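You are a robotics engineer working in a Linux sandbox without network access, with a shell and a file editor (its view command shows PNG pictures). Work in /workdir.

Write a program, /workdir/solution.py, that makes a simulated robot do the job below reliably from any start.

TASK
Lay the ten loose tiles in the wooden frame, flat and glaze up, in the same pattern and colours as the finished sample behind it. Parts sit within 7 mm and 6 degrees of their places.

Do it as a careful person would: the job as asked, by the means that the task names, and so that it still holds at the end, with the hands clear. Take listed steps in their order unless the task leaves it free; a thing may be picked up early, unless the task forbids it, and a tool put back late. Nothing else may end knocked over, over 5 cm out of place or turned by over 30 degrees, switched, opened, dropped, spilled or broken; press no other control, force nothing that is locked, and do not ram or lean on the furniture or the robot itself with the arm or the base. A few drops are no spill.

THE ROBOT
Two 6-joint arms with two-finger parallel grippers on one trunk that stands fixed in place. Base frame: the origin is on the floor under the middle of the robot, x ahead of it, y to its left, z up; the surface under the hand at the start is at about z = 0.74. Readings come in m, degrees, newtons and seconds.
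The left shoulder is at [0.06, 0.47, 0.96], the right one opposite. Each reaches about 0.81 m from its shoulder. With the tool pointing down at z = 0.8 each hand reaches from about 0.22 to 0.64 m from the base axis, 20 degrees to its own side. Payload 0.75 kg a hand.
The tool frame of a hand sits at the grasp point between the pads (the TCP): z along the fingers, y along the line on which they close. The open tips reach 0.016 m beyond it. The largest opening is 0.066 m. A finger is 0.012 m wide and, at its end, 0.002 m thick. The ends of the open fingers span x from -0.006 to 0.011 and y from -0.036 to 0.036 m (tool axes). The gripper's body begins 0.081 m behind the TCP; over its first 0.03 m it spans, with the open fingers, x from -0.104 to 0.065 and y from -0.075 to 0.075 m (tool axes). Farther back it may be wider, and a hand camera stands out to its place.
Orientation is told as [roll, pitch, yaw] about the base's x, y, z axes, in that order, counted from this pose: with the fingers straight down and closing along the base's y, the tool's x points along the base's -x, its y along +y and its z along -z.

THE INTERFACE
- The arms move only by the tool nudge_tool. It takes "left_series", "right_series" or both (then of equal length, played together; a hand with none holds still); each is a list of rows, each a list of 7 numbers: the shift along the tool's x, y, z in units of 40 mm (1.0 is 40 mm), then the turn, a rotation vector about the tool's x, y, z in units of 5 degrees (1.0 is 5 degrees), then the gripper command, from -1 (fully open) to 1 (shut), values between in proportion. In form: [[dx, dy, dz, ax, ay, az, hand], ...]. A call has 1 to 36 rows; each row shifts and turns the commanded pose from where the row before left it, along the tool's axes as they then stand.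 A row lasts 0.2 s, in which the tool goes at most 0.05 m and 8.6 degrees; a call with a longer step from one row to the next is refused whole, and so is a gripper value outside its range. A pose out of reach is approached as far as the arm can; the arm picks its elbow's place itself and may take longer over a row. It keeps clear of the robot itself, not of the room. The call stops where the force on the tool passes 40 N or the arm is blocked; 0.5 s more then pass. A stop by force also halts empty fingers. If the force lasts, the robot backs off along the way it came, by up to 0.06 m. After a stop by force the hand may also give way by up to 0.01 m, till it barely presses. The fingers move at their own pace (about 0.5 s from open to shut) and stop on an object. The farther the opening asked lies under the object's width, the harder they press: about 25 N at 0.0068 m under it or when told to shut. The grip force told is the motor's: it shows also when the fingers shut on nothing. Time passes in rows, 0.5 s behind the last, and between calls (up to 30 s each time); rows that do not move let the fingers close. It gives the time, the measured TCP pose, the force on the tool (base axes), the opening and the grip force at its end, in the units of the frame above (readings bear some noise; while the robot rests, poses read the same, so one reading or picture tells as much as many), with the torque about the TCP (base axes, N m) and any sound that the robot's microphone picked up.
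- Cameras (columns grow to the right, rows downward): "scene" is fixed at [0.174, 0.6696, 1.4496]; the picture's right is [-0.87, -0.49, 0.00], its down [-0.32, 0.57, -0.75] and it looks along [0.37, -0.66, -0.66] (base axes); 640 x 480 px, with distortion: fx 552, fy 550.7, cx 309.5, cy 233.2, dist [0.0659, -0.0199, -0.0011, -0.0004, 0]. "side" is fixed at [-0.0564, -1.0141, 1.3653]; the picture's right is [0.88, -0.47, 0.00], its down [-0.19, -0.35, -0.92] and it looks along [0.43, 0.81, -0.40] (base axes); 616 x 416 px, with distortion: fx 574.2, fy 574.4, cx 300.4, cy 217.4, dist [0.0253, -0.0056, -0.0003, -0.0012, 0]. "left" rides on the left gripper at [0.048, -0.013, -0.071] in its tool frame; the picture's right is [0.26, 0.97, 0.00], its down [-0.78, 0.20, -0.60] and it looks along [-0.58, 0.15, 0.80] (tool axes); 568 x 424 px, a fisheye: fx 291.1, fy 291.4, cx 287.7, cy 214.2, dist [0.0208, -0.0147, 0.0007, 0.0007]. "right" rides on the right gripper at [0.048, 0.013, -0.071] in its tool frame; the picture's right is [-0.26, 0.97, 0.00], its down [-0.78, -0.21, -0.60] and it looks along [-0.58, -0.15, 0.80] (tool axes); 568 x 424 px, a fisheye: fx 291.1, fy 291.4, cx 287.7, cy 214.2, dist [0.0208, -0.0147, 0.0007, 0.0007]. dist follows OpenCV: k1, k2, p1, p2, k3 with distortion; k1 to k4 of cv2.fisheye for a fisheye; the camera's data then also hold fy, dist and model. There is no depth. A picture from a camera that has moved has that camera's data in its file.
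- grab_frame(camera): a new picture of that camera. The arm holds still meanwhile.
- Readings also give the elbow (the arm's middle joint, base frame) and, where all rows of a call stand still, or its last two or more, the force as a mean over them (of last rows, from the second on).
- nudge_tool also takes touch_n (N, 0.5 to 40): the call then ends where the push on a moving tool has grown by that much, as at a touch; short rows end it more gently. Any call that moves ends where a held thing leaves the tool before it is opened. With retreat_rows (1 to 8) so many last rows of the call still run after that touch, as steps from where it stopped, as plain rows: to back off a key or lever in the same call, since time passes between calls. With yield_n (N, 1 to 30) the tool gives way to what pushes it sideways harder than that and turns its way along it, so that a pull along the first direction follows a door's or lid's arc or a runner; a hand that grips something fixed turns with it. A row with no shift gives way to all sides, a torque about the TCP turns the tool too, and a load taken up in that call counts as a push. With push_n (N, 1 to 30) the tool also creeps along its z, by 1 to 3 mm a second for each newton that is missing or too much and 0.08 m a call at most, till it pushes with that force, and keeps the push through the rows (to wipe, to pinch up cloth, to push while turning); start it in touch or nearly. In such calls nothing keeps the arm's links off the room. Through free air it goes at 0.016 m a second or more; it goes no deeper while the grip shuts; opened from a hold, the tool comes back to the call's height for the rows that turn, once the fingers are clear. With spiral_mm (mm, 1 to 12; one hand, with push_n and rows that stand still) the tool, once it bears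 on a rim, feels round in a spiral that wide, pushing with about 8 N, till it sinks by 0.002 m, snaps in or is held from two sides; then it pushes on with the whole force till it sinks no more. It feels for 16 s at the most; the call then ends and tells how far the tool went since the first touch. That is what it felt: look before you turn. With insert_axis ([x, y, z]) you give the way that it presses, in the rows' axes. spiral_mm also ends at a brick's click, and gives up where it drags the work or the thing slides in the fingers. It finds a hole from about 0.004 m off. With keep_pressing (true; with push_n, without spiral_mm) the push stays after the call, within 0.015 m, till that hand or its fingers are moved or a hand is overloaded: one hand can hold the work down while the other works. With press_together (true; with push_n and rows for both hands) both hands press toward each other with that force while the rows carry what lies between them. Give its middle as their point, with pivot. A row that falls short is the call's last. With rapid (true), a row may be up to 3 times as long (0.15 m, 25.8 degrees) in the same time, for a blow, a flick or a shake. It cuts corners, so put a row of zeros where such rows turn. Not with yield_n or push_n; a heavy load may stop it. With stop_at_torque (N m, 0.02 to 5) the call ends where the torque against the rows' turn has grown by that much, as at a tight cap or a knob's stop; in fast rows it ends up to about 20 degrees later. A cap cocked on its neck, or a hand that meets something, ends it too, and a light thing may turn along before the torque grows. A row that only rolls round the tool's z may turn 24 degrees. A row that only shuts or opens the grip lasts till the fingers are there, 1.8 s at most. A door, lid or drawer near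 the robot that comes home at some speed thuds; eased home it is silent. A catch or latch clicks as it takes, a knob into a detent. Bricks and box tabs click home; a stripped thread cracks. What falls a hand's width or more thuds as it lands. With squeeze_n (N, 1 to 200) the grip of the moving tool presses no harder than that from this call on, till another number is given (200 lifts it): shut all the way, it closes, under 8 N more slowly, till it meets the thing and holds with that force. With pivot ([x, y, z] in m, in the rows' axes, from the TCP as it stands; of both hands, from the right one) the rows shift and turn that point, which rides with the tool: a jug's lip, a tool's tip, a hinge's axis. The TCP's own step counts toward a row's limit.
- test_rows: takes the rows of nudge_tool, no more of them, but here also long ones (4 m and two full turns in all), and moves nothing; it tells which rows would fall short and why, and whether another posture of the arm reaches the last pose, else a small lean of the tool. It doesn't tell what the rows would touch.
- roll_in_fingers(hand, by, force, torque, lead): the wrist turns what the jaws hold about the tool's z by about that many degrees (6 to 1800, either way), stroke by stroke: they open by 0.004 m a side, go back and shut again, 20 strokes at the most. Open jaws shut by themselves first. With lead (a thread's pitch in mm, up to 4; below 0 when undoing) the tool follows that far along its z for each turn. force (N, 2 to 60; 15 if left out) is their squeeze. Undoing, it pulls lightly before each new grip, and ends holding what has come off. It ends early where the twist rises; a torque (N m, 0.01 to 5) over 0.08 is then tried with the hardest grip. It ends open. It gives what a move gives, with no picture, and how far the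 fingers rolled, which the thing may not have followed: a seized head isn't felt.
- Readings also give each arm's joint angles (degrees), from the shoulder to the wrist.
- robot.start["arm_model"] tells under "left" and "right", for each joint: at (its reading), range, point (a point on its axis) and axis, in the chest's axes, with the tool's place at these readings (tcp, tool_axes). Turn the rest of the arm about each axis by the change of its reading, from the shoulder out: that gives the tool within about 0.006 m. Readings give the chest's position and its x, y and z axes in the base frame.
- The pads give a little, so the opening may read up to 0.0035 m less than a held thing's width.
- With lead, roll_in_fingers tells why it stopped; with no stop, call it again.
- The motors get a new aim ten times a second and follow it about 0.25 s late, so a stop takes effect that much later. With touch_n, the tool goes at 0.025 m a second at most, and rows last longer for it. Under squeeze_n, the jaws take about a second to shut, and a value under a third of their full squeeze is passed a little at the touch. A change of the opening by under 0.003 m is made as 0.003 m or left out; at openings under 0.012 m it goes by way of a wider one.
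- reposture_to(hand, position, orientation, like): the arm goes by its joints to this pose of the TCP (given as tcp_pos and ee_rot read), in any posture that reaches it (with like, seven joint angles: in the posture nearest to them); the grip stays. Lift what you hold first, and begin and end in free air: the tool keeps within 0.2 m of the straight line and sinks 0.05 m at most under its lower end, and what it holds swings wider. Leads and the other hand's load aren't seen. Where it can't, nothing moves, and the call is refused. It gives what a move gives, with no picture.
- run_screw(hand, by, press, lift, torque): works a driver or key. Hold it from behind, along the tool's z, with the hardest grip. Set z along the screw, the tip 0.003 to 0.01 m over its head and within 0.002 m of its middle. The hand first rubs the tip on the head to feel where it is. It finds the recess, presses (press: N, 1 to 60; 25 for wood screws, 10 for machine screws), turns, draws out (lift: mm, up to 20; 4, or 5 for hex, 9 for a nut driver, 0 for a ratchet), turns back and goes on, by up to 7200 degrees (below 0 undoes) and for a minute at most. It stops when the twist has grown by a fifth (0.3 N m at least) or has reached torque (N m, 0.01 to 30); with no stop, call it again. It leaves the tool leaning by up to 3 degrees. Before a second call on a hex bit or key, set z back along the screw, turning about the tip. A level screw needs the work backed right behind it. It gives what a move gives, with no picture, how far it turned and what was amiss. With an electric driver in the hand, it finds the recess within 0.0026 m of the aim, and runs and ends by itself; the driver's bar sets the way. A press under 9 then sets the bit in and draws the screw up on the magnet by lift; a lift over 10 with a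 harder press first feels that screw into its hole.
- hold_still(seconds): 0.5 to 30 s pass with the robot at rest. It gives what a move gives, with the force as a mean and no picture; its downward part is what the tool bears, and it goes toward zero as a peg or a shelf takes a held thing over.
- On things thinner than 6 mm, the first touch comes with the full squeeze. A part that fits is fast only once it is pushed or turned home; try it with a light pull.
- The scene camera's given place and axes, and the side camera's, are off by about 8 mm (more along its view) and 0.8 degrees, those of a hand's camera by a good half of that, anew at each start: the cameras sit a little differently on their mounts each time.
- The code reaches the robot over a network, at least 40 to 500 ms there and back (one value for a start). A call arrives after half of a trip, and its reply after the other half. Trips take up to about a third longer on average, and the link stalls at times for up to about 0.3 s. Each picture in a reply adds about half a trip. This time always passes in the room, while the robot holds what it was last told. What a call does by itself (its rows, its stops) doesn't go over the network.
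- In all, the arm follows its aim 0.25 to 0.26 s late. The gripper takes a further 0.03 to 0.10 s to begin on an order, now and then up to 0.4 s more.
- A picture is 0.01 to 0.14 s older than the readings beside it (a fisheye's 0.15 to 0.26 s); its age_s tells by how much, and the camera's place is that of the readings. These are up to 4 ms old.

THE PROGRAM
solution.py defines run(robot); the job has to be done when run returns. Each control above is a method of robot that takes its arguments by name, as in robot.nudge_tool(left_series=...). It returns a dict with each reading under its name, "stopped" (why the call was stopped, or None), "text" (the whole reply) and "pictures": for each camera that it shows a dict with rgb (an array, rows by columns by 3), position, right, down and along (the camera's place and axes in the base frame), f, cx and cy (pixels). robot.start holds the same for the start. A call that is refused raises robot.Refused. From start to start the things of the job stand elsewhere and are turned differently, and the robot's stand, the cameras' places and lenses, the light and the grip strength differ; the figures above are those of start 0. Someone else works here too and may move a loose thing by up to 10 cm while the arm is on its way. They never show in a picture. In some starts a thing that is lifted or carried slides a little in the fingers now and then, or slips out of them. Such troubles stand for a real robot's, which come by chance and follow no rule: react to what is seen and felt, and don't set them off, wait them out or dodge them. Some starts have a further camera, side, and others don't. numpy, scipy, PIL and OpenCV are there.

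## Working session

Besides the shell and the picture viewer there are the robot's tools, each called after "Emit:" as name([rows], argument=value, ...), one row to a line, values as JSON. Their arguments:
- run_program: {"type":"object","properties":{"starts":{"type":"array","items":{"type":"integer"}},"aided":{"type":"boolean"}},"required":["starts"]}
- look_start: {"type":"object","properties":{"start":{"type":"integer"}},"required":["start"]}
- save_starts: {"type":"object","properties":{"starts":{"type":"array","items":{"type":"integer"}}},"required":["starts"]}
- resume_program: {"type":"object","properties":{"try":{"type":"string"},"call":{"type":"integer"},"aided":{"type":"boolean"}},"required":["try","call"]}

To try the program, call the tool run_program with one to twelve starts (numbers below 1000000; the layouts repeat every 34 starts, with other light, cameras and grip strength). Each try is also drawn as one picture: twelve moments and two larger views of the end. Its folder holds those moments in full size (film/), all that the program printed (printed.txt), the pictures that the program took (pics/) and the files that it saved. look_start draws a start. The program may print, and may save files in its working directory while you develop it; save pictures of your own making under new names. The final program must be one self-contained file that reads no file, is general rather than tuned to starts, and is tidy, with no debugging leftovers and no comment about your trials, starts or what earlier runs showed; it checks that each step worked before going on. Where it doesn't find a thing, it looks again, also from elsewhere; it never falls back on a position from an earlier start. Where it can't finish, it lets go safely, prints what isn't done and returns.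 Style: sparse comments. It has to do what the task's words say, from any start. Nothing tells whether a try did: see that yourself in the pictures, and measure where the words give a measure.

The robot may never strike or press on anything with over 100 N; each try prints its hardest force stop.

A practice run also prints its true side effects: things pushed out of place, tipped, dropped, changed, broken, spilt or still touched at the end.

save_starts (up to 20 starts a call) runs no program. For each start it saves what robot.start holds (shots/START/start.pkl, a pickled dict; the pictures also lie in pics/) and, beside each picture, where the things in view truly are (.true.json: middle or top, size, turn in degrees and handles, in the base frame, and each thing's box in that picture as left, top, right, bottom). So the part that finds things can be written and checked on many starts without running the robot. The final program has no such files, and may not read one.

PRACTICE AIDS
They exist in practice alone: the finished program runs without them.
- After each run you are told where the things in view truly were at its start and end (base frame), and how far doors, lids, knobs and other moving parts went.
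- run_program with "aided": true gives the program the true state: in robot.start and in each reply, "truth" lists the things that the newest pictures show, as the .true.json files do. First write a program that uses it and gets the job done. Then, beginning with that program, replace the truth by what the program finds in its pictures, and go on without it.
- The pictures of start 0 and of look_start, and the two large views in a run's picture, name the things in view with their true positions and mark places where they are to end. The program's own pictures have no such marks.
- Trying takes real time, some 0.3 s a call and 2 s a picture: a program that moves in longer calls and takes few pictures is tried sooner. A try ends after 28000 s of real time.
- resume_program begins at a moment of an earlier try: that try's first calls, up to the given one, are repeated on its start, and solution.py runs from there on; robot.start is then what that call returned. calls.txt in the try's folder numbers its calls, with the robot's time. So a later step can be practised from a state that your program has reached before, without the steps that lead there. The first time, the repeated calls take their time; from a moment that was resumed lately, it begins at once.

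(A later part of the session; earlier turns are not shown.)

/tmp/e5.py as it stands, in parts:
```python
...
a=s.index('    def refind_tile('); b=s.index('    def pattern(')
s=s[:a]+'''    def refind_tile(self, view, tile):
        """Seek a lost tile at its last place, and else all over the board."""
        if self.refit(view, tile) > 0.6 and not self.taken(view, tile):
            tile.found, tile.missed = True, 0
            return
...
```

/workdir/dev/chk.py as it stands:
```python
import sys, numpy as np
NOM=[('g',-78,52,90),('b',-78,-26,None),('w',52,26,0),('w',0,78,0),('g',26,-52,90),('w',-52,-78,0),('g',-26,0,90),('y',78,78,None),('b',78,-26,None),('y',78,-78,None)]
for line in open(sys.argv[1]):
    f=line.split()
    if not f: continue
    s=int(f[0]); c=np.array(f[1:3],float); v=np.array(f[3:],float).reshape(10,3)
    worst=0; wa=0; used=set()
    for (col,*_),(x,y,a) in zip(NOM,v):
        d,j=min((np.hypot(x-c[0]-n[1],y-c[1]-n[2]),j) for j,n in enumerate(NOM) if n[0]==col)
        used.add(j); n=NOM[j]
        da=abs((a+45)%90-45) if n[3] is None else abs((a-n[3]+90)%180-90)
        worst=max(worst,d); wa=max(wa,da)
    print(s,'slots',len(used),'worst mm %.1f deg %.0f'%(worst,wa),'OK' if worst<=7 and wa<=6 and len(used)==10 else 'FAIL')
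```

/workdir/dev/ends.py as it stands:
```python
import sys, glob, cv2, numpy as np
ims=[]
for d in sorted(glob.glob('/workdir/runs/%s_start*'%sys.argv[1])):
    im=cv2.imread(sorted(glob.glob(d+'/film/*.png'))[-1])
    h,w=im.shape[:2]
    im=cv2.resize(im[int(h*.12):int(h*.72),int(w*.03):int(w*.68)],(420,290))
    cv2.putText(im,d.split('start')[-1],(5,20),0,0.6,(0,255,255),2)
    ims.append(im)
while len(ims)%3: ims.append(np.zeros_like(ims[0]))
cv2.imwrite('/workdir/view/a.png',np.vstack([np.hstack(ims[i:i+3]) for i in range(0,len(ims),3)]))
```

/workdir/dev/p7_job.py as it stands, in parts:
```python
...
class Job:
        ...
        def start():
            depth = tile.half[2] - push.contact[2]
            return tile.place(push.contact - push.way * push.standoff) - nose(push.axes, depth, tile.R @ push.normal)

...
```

```bash
cd /workdir/dev && cat > e045.txt <<'E'
432 595 10 518 63 -90 518 -13 -90 648 37 1 598 89 0 623 -42 -91 543 -66 0 572 12 -89 674 89 -90 674 -14 -90 673 -67 -91
433 595 10 517 63 -90 517 -13 -90 648 39 -180 598 89 0 624 -42 -90 543 -66 0 573 12 -89 674 89 -90 674 -14 -90 674 -66 -180
434 545 10 468 63 -90 467 -13 -90 597 38 0 547 89 0 572 -43 -91 494 -67 0 520 11 90 624 89 180 624 -14 180 624 -67 -90
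435 545 10 467 63 -89 467 -13 -90 598 39 0 548 89 0 573 -42 -91 493 -66 0 522 12 -90 624 89 -90 624 -11 -180 623 -67 180
436 545 -40 468 12 -90 468 -67 -91 598 -18 179 548 37 1 572 -93 -91 493 -119 -1 521 -43 -91 624 38 -89 622 -69 -91 624 -119 -90
437 545 10 468 62 -90 467 -14 -90 598 37 1 546 89 0 573 -43 -91 493 -68 1 522 12 -89 623 88 -89 624 -15 -90 624 -67 -90
438 545 -40 467 12 -90 467 -67 -90 598 -16 180 548 38 0 574 -92 -90 492 -119 0 522 -42 -90 624 36 -90 624 -68 -90 624 -118 -90
439 545 10 468 63 -90 468 -13 -90 598 38 1 548 88 1 574 -43 -90 493 -67 0 522 12 -88 624 88 -89 624 -12 -90 624 -68 -90
440 545 10 467 63 -90 468 -13 -90 598 37 0 548 88 1 573 -43 -90 493 -67 0 522 10 -89 624 87 -89 624 -13 -90 623 -67 -90
441 545 10 468 61 -90 467 -15 -89 599 38 0 548 89 0 574 -41 -90 494 -68 0 523 13 -90 624 88 -90 624 -13 -90 624 -66 -90
500123 545 10 468 63 -90 467 -13 -90 597 35 0 546 89 0 572 -43 -90 492 -67 0 521 12 -89 623 85 -90 622 -15 -90 623 -67 -90
777777 545 10 468 63 -90 468 -14 -90 598 38 0 548 89 0 573 -43 -90 493 -67 0 522 11 -90 624 89 -90 623 -12 90 624 -67 -180
E
python chk.py e045.txt; python ends.py 045; for d in ../runs/045_*; do echo -n "$(basename $d) $(grep -c reposture_to $d/calls.txt); "; done; echo; ls ../runs/045_start433; cat p3_arm.py
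```

```text
432 slots 10 worst mm 3.6 deg 1 OK
433 slots 10 worst mm 4.5 deg 1 OK
434 slots 10 worst mm 3.0 deg 1 OK
435 slots 10 worst mm 5.1 deg 1 OK
436 slots 10 worst mm 4.1 deg 1 OK
437 slots 10 worst mm 3.6 deg 1 OK
438 slots 10 worst mm 3.6 deg 0 OK
439 slots 10 worst mm 4.1 deg 2 OK
440 slots 10 worst mm 3.2 deg 1 OK
441 slots 10 worst mm 5.0 deg 1 OK
500123 slots 10 worst mm 3.0 deg 1 OK
777777 slots 10 worst mm 4.0 deg 0 OK
045_start432 2; 045_start433 2; 045_start434 3; 045_start435 2; 045_start436 3; 045_start437 4; 045_start438 2; 045_start439 2; 045_start440 2; 045_start441 2; 045_start500123 2; 045_start777777 8; 
calls.txt
film
film.png
pics
printed.txt
solution.py
class Friction:
    """Per joint, the reading minus the command: a usual part, a part of this posture, and one by direction."""

    DRIFT = np.array([0.05, 0.2, 0.2, 0.1, 0.1, 0.1]) * DEG
    NOISE = np.array([0.03, 0.05, 0.08, 0.45, 0.45, 0.45]) * DEG

    def __init__(self):
        self.parts = np.array([[0, 1.3, 0, 0, 0, 0], np.zeros(6), [-0.13, -0.9, -0.33, -0.25, -0.2, -0.2]]).T * DEG
        doubt = np.array([[0.05, 0.3, 0.2, 0.1, 0.1, 0.1], self.DRIFT / DEG, [0.04, 0.15, 0.1, 0.1, 0.1, 0.1]]).T * DEG
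        self.doubt = doubt[:, :, None] ** 2 * np.eye(3)

    def lag(self, way, load):
        return (self.terms(way, load) * self.parts).sum(1)

    @staticmethod
    def terms(way, load):
        scale = np.array([1, load, 1, 1, 1, 1])
        return np.c_[scale, np.ones(6), way * scale]

    def travel(self, angle):
        keep = np.exp(-(angle + 0.3 * DEG) / (15 * DEG))
        self.parts[:, 1] *= keep
        self.doubt = self.doubt * np.outer([1, keep, 1], [1, keep, 1])
        self.doubt[:, 1, 1] += (1 - keep ** 2) * self.DRIFT ** 2

    def learn(self, way, load, lag, moved):
        h = self.terms(way, load)
        pull = (self.doubt @ h[..., None])[..., 0]
        gain = pull / ((pull * h).sum(1) + self.NOISE ** 2)[:, None] * moved[:, None]
        self.parts += gain * np.clip(lag - self.lag(way, load), -DEG, DEG)[:, None]
        self.doubt -= gain[:, :, None] * pull[:, None]


class Arm:
    """One arm: its joint model, what the pictures have shown about that model's errors, and its moves."""

    # Joint offsets, camera mount shift and turn, shift of the arm's base, shift of the tool that the joints make up.
    DOUBT = np.r_[np.array([1.5, 1, 1, 4, 3, 4]) * DEG, [0.005] * 3, [0.5 * DEG] * 3, 0.014, 0.014, 0.004, [0.002] * 3]
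    PLAY = np.r_[np.array([0.06, 0.06, 0.06, 0.15, 0.15, 0.15]) * DEG, np.zeros(12)]
    MARGIN = np.array([5, 0.7, 14, 5, 5, 5]) * DEG
    GIVE, STRAIGHT = 0.15 * DEG, 14 * DEG

    def __init__(self, robot, name):
        self.robot, self.name = robot, name
        model = robot.start["arm_model"][name]
        self.joints = [i for i, (low, high) in enumerate(model["range"]) if high > low]
        axes, chest = np.array(robot.start["chest axes"]).T, np.array(robot.start["chest position"])
        self.zero = np.array(model["at"])[self.joints] * DEG
        self.low, self.high = np.array(model["range"])[self.joints].T * DEG + [self.MARGIN, -self.MARGIN]
        self.pivots = np.array(model["point"])[self.joints] @ axes.T + chest
        self.axes = np.array(model["axis"])[self.joints] @ axes.T
        self.axes /= np.linalg.norm(self.axes, axis=1)[:, None]
        self.home = (axes @ model["tcp"] + chest, Rotation.from_matrix(axes @ np.array(model["tool_axes"]).T).as_matrix())
        self.shoulder = self.pivots[1]
        self.side = np.sign(self.shoulder[1])
        self.hand = np.linalg.norm(self.home[0] - self.pivots[4])
        self.upper, self.fore = np.linalg.norm(np.diff(self.pivots[[1, 2, 4]], axis=0), axis=1)
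        elbow = self.forward(self.high)[3][2] - self.shoulder
        self.droop = np.arccos(elbow[2] / self.upper)
        self.error, self.origin, root = np.zeros(18), np.zeros(3), np.diag(self.DOUBT)
        # The errors turn the hand by degrees, yet hardly shift fingertips that point down ahead of the shoulder.
        ahead = self.postures(self.shoulder + [0.45, 0, -0.17], TOOL_DOWN)[0]
        root[15:] -= self.slope(ahead)[:3] @ root[:6]
        self.doubt = root @ root.T
        self.friction, self.grip, self.way, self.adrift = Friction(), OPEN, np.ones(6), True
        self.read(robot.start)
        self.command, self.aim = self.q, self.forward(self.q)[:2]
        view = View(robot.start["pictures"][name])
        self.mount = (self.aim[1].T @ (view.p - self.aim[0]), self.aim[1].T @ view.R)

    def forward(self, q):
        R, t, axes, pivots = np.eye(3), np.zeros(3), [], []
        for axis, pivot, angle in zip(self.axes, self.pivots, q - self.zero):
            axes.append(R @ axis)
            pivots.append(R @ pivot + t)
            Q = turn(axis * angle)
            t, R = t + R @ (pivot - Q @ pivot), R @ Q
        return R @ self.home[0] + t, R @ self.home[1], np.array(axes), np.array(pivots)

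    def slope(self, q):
        p, _, axes, pivots = self.forward(q)
        return np.vstack([np.cross(axes, p - pivots).T, axes.T])

    def pose(self, q=None, error=None):
        """True place of TIP, true tool axes, and their Jacobian."""
        q, error = self.q if q is None else q, self.error if error is None else error
        J = self.slope(q)
        p, R, axes, pivots = self.forward(q + error[:6] + np.linalg.solve(J.T @ J + 1e-4 * np.eye(6), error[15:] @ J[:3]))
        p = p + R @ TIP
        return p + error[12:15], R, np.vstack([np.cross(axes, p - pivots).T, axes.T])

    @property
    def shift(self):
        return self.error[12:15] + self.error[15:]

    @property
    def tip(self):
        return self.pose()[0]

    def camera(self, error=None):
        error = self.error if error is None else error
        p, R, _ = self.pose(error=error)
        return p + R @ (self.mount[0] + error[6:9] - TIP), R @ turn(error[9:12]) @ self.mount[1]

    def camera_slope(self):
        p, R = self.camera()
        moved = [self.camera(self.error + 1e-5 * d) for d in np.eye(18)]
        return np.array([np.r_[a - p, turn_of(B @ R.T)] for a, B in moved]).T * 1e5

    def sight(self, view):
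        """Put a view at the camera's modelled pose; gives the root of that pose's covariance."""
        (p, R, _), (view.p, view.R) = self.pose(), self.camera()
        view.mask_hand(p + np.outer(np.linspace(-0.3, 0.3, 61), R[:, 1]))
        return np.c_[self.camera_slope() @ np.linalg.cholesky(self.doubt), full_root(0.0003, 0.08 * DEG)]

    def learn(self, moved, narrow=None):
        """Take over how far a picture moved the view that sight gave."""
        root = np.linalg.cholesky(self.doubt)
        self.error = self.error + root @ moved[:18]
        if narrow is not None:
            self.doubt = root @ narrow[:18] @ narrow[:18].T @ root.T

    def learn_tip(self, seen):
        """Fit the camera's mount to where it sees TIP, given in the camera's axes."""
        arm = turn(self.error[9:12]) @ self.mount[1] @ seen
        slope = np.c_[np.zeros((3, 6)), np.eye(3), np.cross(np.eye(3), arm).T, np.zeros((3, 6))]
        gain = self.doubt @ slope.T @ np.linalg.inv(slope @ self.doubt @ slope.T + np.eye(3) * 0.0004 ** 2)
        self.error = self.error + gain @ (TIP - self.mount[0] - self.error[6:9] - arm)
        self.doubt = self.doubt - gain @ slope @ self.doubt

    def read(self, state):
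        """Take the joint readings, refined by the TCP's, which are rounded apart from them."""
        self.state, self.gap = state, state[self.name + "_finger_gap"]
        q = np.array(state[self.name + "_joint angles"])[self.joints] * DEG
        R = Rotation.from_euler("xyz", state[self.name + "_ee_rot"], degrees=True).as_matrix() @ TOOL_DOWN
        p, Q, axes, pivots = self.forward(q)
        J = np.vstack([6 * np.cross(axes, p - pivots).T, axes.T])
        miss = np.r_[6 * (state[self.name + "_tcp_pos"] - p), turn_of(R @ Q.T)]
        self.q = q + np.linalg.solve(J.T @ J + np.eye(6), J.T @ miss)

    def spare(self, tip, R):
        """How much reach is left at this pose, as read and as seen; low down, the shoulder's limit cuts it short."""
        wrist, left = tip - R @ (TIP + UP * self.hand) - self.shoulder, np.inf
        for shift, droop in ((self.shift, self.droop + self.error[1]), (self.origin, self.droop + DEG)):
            out, up = np.linalg.norm(wrist[..., :2] - shift[:2], axis=-1), wrist[..., 2] - shift[2]
            tilt = np.minimum(np.arctan2(out, up), droop)
            left = np.minimum(left, self.fore - np.hypot(out - self.upper * np.sin(tilt), up - self.upper * np.cos(tilt)))
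        return left

    def find_origin(self, spot):
        """Place the robot's base among the things seen; the readings are truest of fingertips that point down."""
        q = self.approach(spot, TOOL_DOWN, self.q, list(range(6)))
        self.origin = (self.pose(q)[0] - self.pose(q, 0 * self.error)[0]) * LEVEL

    def approach(self, tip, R, q, free):
        """Set the free joints, within their limits, for the tip's place first and the tool's turn second."""
        weight = np.array([1.0] * 3 + [0.02 if len(free) > 3 else 0] * 3)
        for _ in range(40):
            p, Q, J = self.pose(q)
            miss, joints = np.r_[tip - p, turn_of(R @ Q.T)] * weight, free
            for _ in range(2):
                A, step = J[:, joints] * weight[:, None], np.zeros(6)
                step[joints] = np.linalg.solve(A.T @ A + 1e-8 * np.eye(len(joints)), A.T @ miss)
                joints = [j for j in joints if not (q[j] <= self.low[j] and step[j] < 0 or q[j] >= self.high[j] and step[j] > 0)]
            q = np.clip(q + step * min(1, 0.4 / (np.abs(step).max() + 1e-12)), self.low, self.high)
            if np.abs(step).max() < 1e-4:
                break
        return q

    def postures(self, tip, R):
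        """The joint readings, for either bend of the wrist, that truly give this pose."""
        wrist = tip - R @ (TIP + UP * self.hand) - self.shoulder - self.shift
        q = np.array([-self.side * bearing(wrist), 35 * DEG, 80 * DEG, 0, 0, 0]) - self.error[:6]
        for _ in range(12):
            _, _, axes, pivots = self.forward(q + self.error[:6])
            J = np.cross(axes[:3], pivots[4] - pivots[:3]).T
            step = np.linalg.solve(J.T @ J + 1e-7 * np.eye(3), J.T @ (wrist + self.shoulder - pivots[4]))
            q[:3] += step * min(1, 0.5 / (np.abs(step).max() + 1e-12))
            q[2] = max(q[2], self.low[2])
        _, Q, axes, _ = self.forward(q + self.error[:6])
        side = np.cross(axes[3], axes[4])
        basis = np.array([axes[3], axes[4], side]).T
        M = basis.T @ R @ Q.T @ basis
        found = []
        for sign in (1, -1):
            bend = [np.arctan2(sign * M[1, 0], -sign * M[2, 0]), sign * np.arccos(np.clip(M[0, 0], -1, 1)),
                    np.arctan2(sign * M[0, 1], sign * M[0, 2])]
            goal = self.approach(tip, R, wrap(q + np.r_[0, 0, 0, bend]), list(range(6)))
            p, Q1, _ = self.pose(goal)
            if np.linalg.norm(p - tip) < 0.001 and np.linalg.norm(turn_of(Q1 @ R.T)) < 2 * DEG:
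                found.append(goal)
        return found

    def strain(self, tip, R):
        """The cost of a pose: endless out of reach, and raised where the wrist is nearly straight and so hard to steer."""
        return max((0.7 * max(1 - abs(q[4]) / self.STRAIGHT, 0) for q in self.postures(tip, R)), default=np.inf)

    def route(self, tip, R, start, step=0.025):
        """Joint targets that take the tip along a straight line while the tool turns as evenly as it can to R."""
        p, R0, _ = self.pose(start)
        swing, options = turn_of(R @ R0.T), []
        for goal in self.postures(tip, R):
            n = int(max(np.linalg.norm(tip - p) / step, np.abs(goal - start).max() / (8 * DEG))) + 1
            path, q, worst = [], start, 0
            for s in np.arange(1, n) / n:
                Q = turn(swing * s) @ R0
                q = self.approach(p + (tip - p) * s, Q, np.r_[q[:3], start[3] + (goal[3] - start[3]) * s, q[4:]], [0, 1, 2, 4, 5])
                worst = max(worst, np.linalg.norm(turn_of(self.pose(q)[1] @ Q.T)))
                path.append(q)
            if np.abs(q - goal).max() > 40 * DEG:
                path = [self.approach(p + (tip - p) * s, R, start + (goal - start) * s, [0, 1, 2]) for s in np.arange(1, n) / n]
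                worst += 60 * DEG
            options.append((worst + 0.03 * np.abs(goal - start).max() + 0.3 * max(abs(goal[3]) - 100 * DEG, 0), path + [goal]))
        if not options:
            raise Upset("out of reach")
        return min(options, key=lambda option: option[0])[1]

    def line(self, tip, step=0.006):
        """Joint targets for a short straight move with the wrist at rest, as its joints stick and slip."""
        p, R, _ = self.pose()
        n = int(np.linalg.norm(tip - p) / step) + 1
        return [self.approach(p + (tip - p) * k / n, R, self.q, [0, 1, 2]) for k in range(1, n + 1)]

    def send(self, commands):
        """Play joint commands as rows of tool steps, splitting any that are too long."""
        squeeze = float(np.clip(1 - 2 * self.grip / OPEN, -1, 1))
        rows = []
        for command in commands:
            (p, R), (p1, R1) = self.aim, self.forward(command)[:2]
            spin = turn_of(R.T @ R1)
            n = int(max(np.linalg.norm(p1 - p) / 0.045, np.linalg.norm(spin) / (8 * DEG))) + 1
            for _ in range(n):
                rows.append([*map(float, np.r_[R.T @ (p1 - p) / 0.04, spin / (5 * DEG)] / n), squeeze])
                R = R @ turn(spin / n)
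            self.command, self.aim = command, (p1, R1)
        for first in range(0, len(rows), 36):
            self.read(self.robot.nudge_tool(**{self.name + "_series": rows[first:first + 36]}))
            if self.state["stopped"] or "out of reach" in self.state["text"]:
                self.command, self.aim, self.adrift = self.q, self.forward(self.q)[:2], True
                raise Upset(self.state["stopped"] or "the arm fell short")

    def anchor(self):
        """At the start and after a stop the commanded pose is unknown; a move to the present pose makes it known again."""
        pose = [self.state[self.name + key] for key in ("_tcp_pos", "_ee_rot", "_joint angles")]
        self.adrift = False
        self.read(self.robot.reposture_to(hand=self.name, position=pose[0], orientation=pose[1], like=pose[2]))
        self.command, self.aim = self.q, self.forward(self.q)[:2]

    def load(self, q):
        return np.linalg.norm((self.forward(q)[3][4] - self.shoulder)[:2]) / 0.55

    def trail(self):
        """How far the joints trail their commands; the stiff first one by no more than its friction, so that no push builds up."""
        lag = self.q - self.command
        lag[0] = np.clip(lag[0], self.friction.lag(1, 1)[0] - self.GIVE, self.friction.lag(-1, 1)[0] + self.GIVE)
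        return lag

    def follow(self, path, free=True):
        """Run through joint targets, leading each joint by its friction, and learn that friction in free air."""
        travel = np.abs(path - self.q).max(0)
        self.friction.travel(travel[:3].max())
        self.doubt = self.doubt + np.diag(self.PLAY ** 2) * min(1, 0.1 + travel.max() / (20 * DEG))
        commands, before, lag, moved = [], self.q, self.trail(), np.zeros(6, bool)
        goes_on = travel < (0 if free else 1.5 * DEG)
        for q in path:
            moves = np.abs(q - before) > 0.03 * DEG
            goes_on &= ~moves | (np.sign(q - before) == self.way)
            self.way, moved = np.where(moves, np.sign(q - before), self.way), moved | moves
            lag = np.where(moves & ~goes_on, self.friction.lag(self.way, self.load(q)), lag)
            commands.append(q - lag)
            before = np.where(moves, q, before)
        self.send(commands + commands[-1:])
        if abs(self.q[4]) < self.STRAIGHT and travel[3:].max() > DEG:
            self.read(self.robot.hold_still(seconds=5))  # a straight wrist is slow to come to rest
        if free:
            self.friction.learn(self.way, self.load(self.q), self.q - self.command, moved)

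    def fingers(self, opening):
        """Ease off whatever the hand presses on, then open or shut it."""
        if np.abs(self.q - self.command - self.trail()).max() > 0.1 * DEG:
            self.send([self.q - self.trail()])
        self.grip = opening
        self.send([self.command])
```

View /workdir/view/a.png

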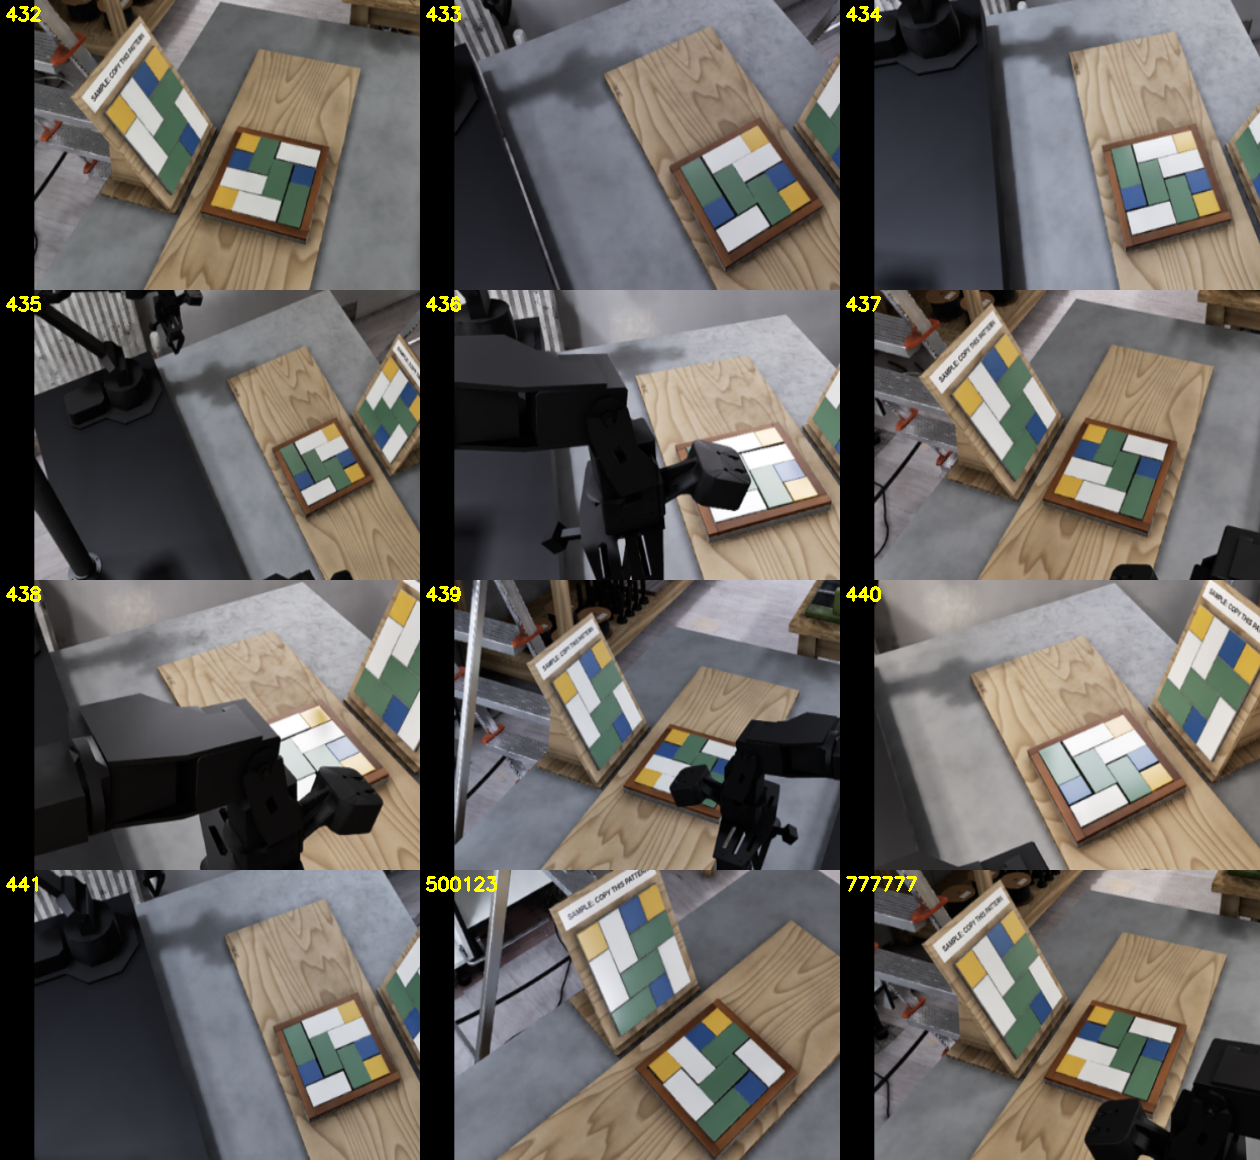

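```bash
cd /workdir/dev && cat > stops.py <<'E'
import glob, cv2, numpy as np, os, sys
rows=[]
for d in sum((sorted(glob.glob('/workdir/runs/%s_start*'%r)) for r in sys.argv[1:]),[]):
    L=[l.split() for l in open(d+'/calls.txt')]
    G=[int(l[0]) for l in L if 'grab_frame' in l]
    P=[f for f in sorted(glob.glob(d+'/pics/*.png')) if not os.path.basename(f).startswith('000')]
    for r in [int(l[0]) for l in L if 'reposture_to' in l][2:]:
        i=max(k for k,g in enumerate(G) if g<r); ims=[]
        for k in (i-1,i,i+1):
            im=cv2.resize(cv2.imread(P[k])[:340],(266,160)) if k<len(P) else np.zeros((160,266,3),np.uint8)
            cv2.putText(im,'%s %d'%(d.split('start')[1],G[k]),(4,154),0,0.5,(0,255,255),2); ims.append(im)
        rows.append(np.hstack(ims+[np.full((160,8,3),255,np.uint8)]))
print(len(rows))
if len(rows)%2: rows.append(0*rows[0])
cv2.imwrite('/workdir/view/a.png',np.vstack([np.hstack(rows[i:i+2]) for i in range(0,len(rows),2)]))
E
python stops.py 044 045; ls ../runs/045_start777777/pics | wc -l; grep -c grab ../runs/045_start777777/calls.txt
```

```text
15
360
176
```

View /workdir/view/a.png

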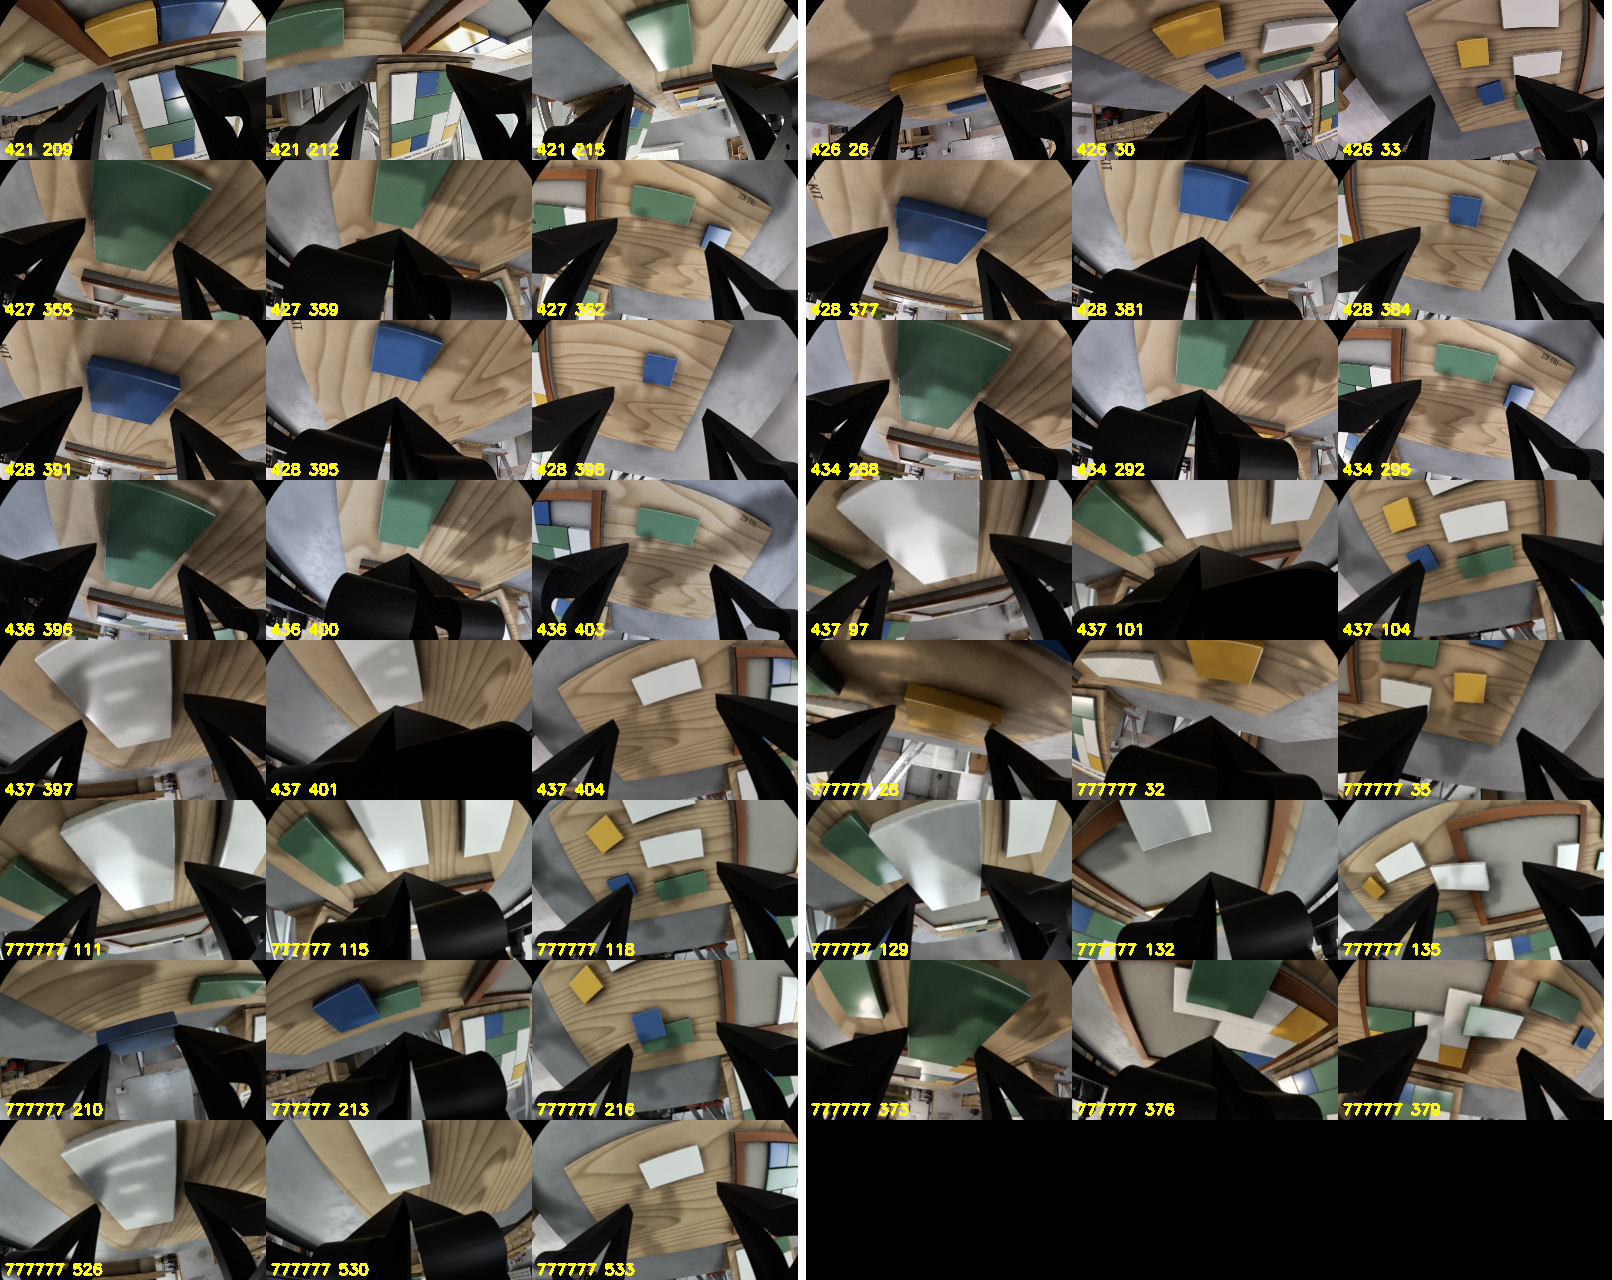

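```bash
cd /workdir/dev && sed -n 205,216p ../runs/044_start421/calls.txt && cat > ../solution.py <<'E'
def run(robot):
    print(robot.start.get("stopped")); print(robot.start.get("text", "")[:1500])
E
```

```text
205 329.7 s nudge_tool
206 329.9 s grab_frame
207 331.4 s nudge_tool
208 333.2 s nudge_tool
209 333.5 s grab_frame
210 336.6 s nudge_tool
211 338.3 s nudge_tool
212 338.6 s grab_frame
213 340.0 s reposture_to
214 343.9 s nudge_tool
215 344.2 s grab_frame
216 346.3 s nudge_tool
```

Emit:
resume_program(try="044_start421", call=210)

```text
start 421: the program ran to its end; ended at 337 s after 0 calls; force stops 0; side effects: none; picture: runs/046_start421/film.png
truly, at the start (base frame, m): oblong tile middle [0.465, 0.245, 0.757], turned -87.0 degrees; square tile middle [0.5, 0.36, 0.757], turned -85.0 degrees; oblong tile middle [0.55, -0.225, 0.757], turned -92.0 degrees; oblong tile middle [0.635, 0.245, 0.757], turned -93.0 degrees; oblong tile middle [0.635, -0.225, 0.757], turned -88.0 degrees; oblong tile middle [0.465, -0.225, 0.757], turned -86.0 degrees; oblong tile middle [0.55, 0.245, 0.757], turned -91.0 degrees; square tile middle [0.595, 0.36, 0.757], turned -94.0 degrees; square tile middle [0.595, -0.34, 0.757], turned -87.0 degrees; square tile middle [0.5, -0.34, 0.757], turned -96.0 degrees; wooden frame middle [0.545, 0.01, 0.761], turned -90.0 degrees; tile kit board middle [0.555, 0.01, 0.746], turned -90.0 degrees
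truly, at the end (base frame, m): oblong tile middle [0.465, 0.245, 0.757], turned -87.0 degrees; square tile middle [0.5, 0.36, 0.757], turned -85.0 degrees; oblong tile middle [0.597, 0.038, 0.769], turned 1.0 degrees; oblong tile middle [0.546, 0.088, 0.769], turned 1.0 degrees; oblong tile middle [0.635, -0.225, 0.757], turned -88.0 degrees; oblong tile middle [0.465, -0.225, 0.757], turned -86.0 degrees; oblong tile middle [0.55, 0.245, 0.757], turned -91.0 degrees; square tile middle [0.623, 0.089, 0.769], turned -89.0 degrees; square tile middle [0.624, -0.013, 0.769], turned -90.0 degrees; square tile middle [0.624, -0.067, 0.769], turned -90.0 degrees; wooden frame middle [0.545, 0.01, 0.761], turned -90.0 degrees; tile kit board middle [0.555, 0.01, 0.746], turned -90.0 degrees; finished sample middle [0.833, 0.008, 0.868], turned -89.0 degrees
None
clock: 336.6
left_tcp_pos: [0.2478, 0.4598, 0.9917]
left_ee_rot: [1.6, 0.2, 3.0]
left_ft_force: [0.3, 0.1, 0.8]
left_torque: [-0.02, 0.0, 0.05]
left_finger_gap: 0.066
left_finger_force: 0.0
left_joint angles: [4.8, -31.3, 0.0, 132.1, -1.6, 79.8, 8.0]
left_elbow: [-0.045, 0.4788, 1.2469]
right_tcp_pos: [0.6305, -0.1569, 0.8203]
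right_ee_rot: [2.1, -52.0, 25.7]
right_ft_force: [4.7, 3.2, -6.1]
right_torque: [-0.06, 0.04, -0.11]
right_finger_gap: 0.066
right_finger_force: 0.1
right_joint angles: [28.9, 45.7, 0.0, 82.1, 115.3, -0.5, -113.4]
right_elbow: [0.284, -0.346, 1.1271]
right hand out of reach, approached as far as the arm can: row 8 (row 8: the arm can't take that pose from this posture; short by 0.007 m and 4.0 degrees)
right joints allow a turn about the tool's z of: [340.0, -350.0]
chest position: [0.0, 0.0001, 0.96]
chest axes: [[1.0, 0.0, 0.0], [0.0, 1.0, 0.0], [0.0, 0.0, 1.0]]
```

```bash
cd /workdir/dev && cp final_v34.py ../solution.py && cmp final_v34.py ../runs/045_start433/solution.py && echo restored
```

```text
restored
```

```bash
cd /workdir && cmp dev/final_v34.py solution.py && echo identical && python3 -m py_compile solution.py && wc -l solution.py && grep -nE "open\(|pickle|truth|imwrite|np\.save|np\.load" solution.py | head
```

```text
identical
1947 solution.py
```

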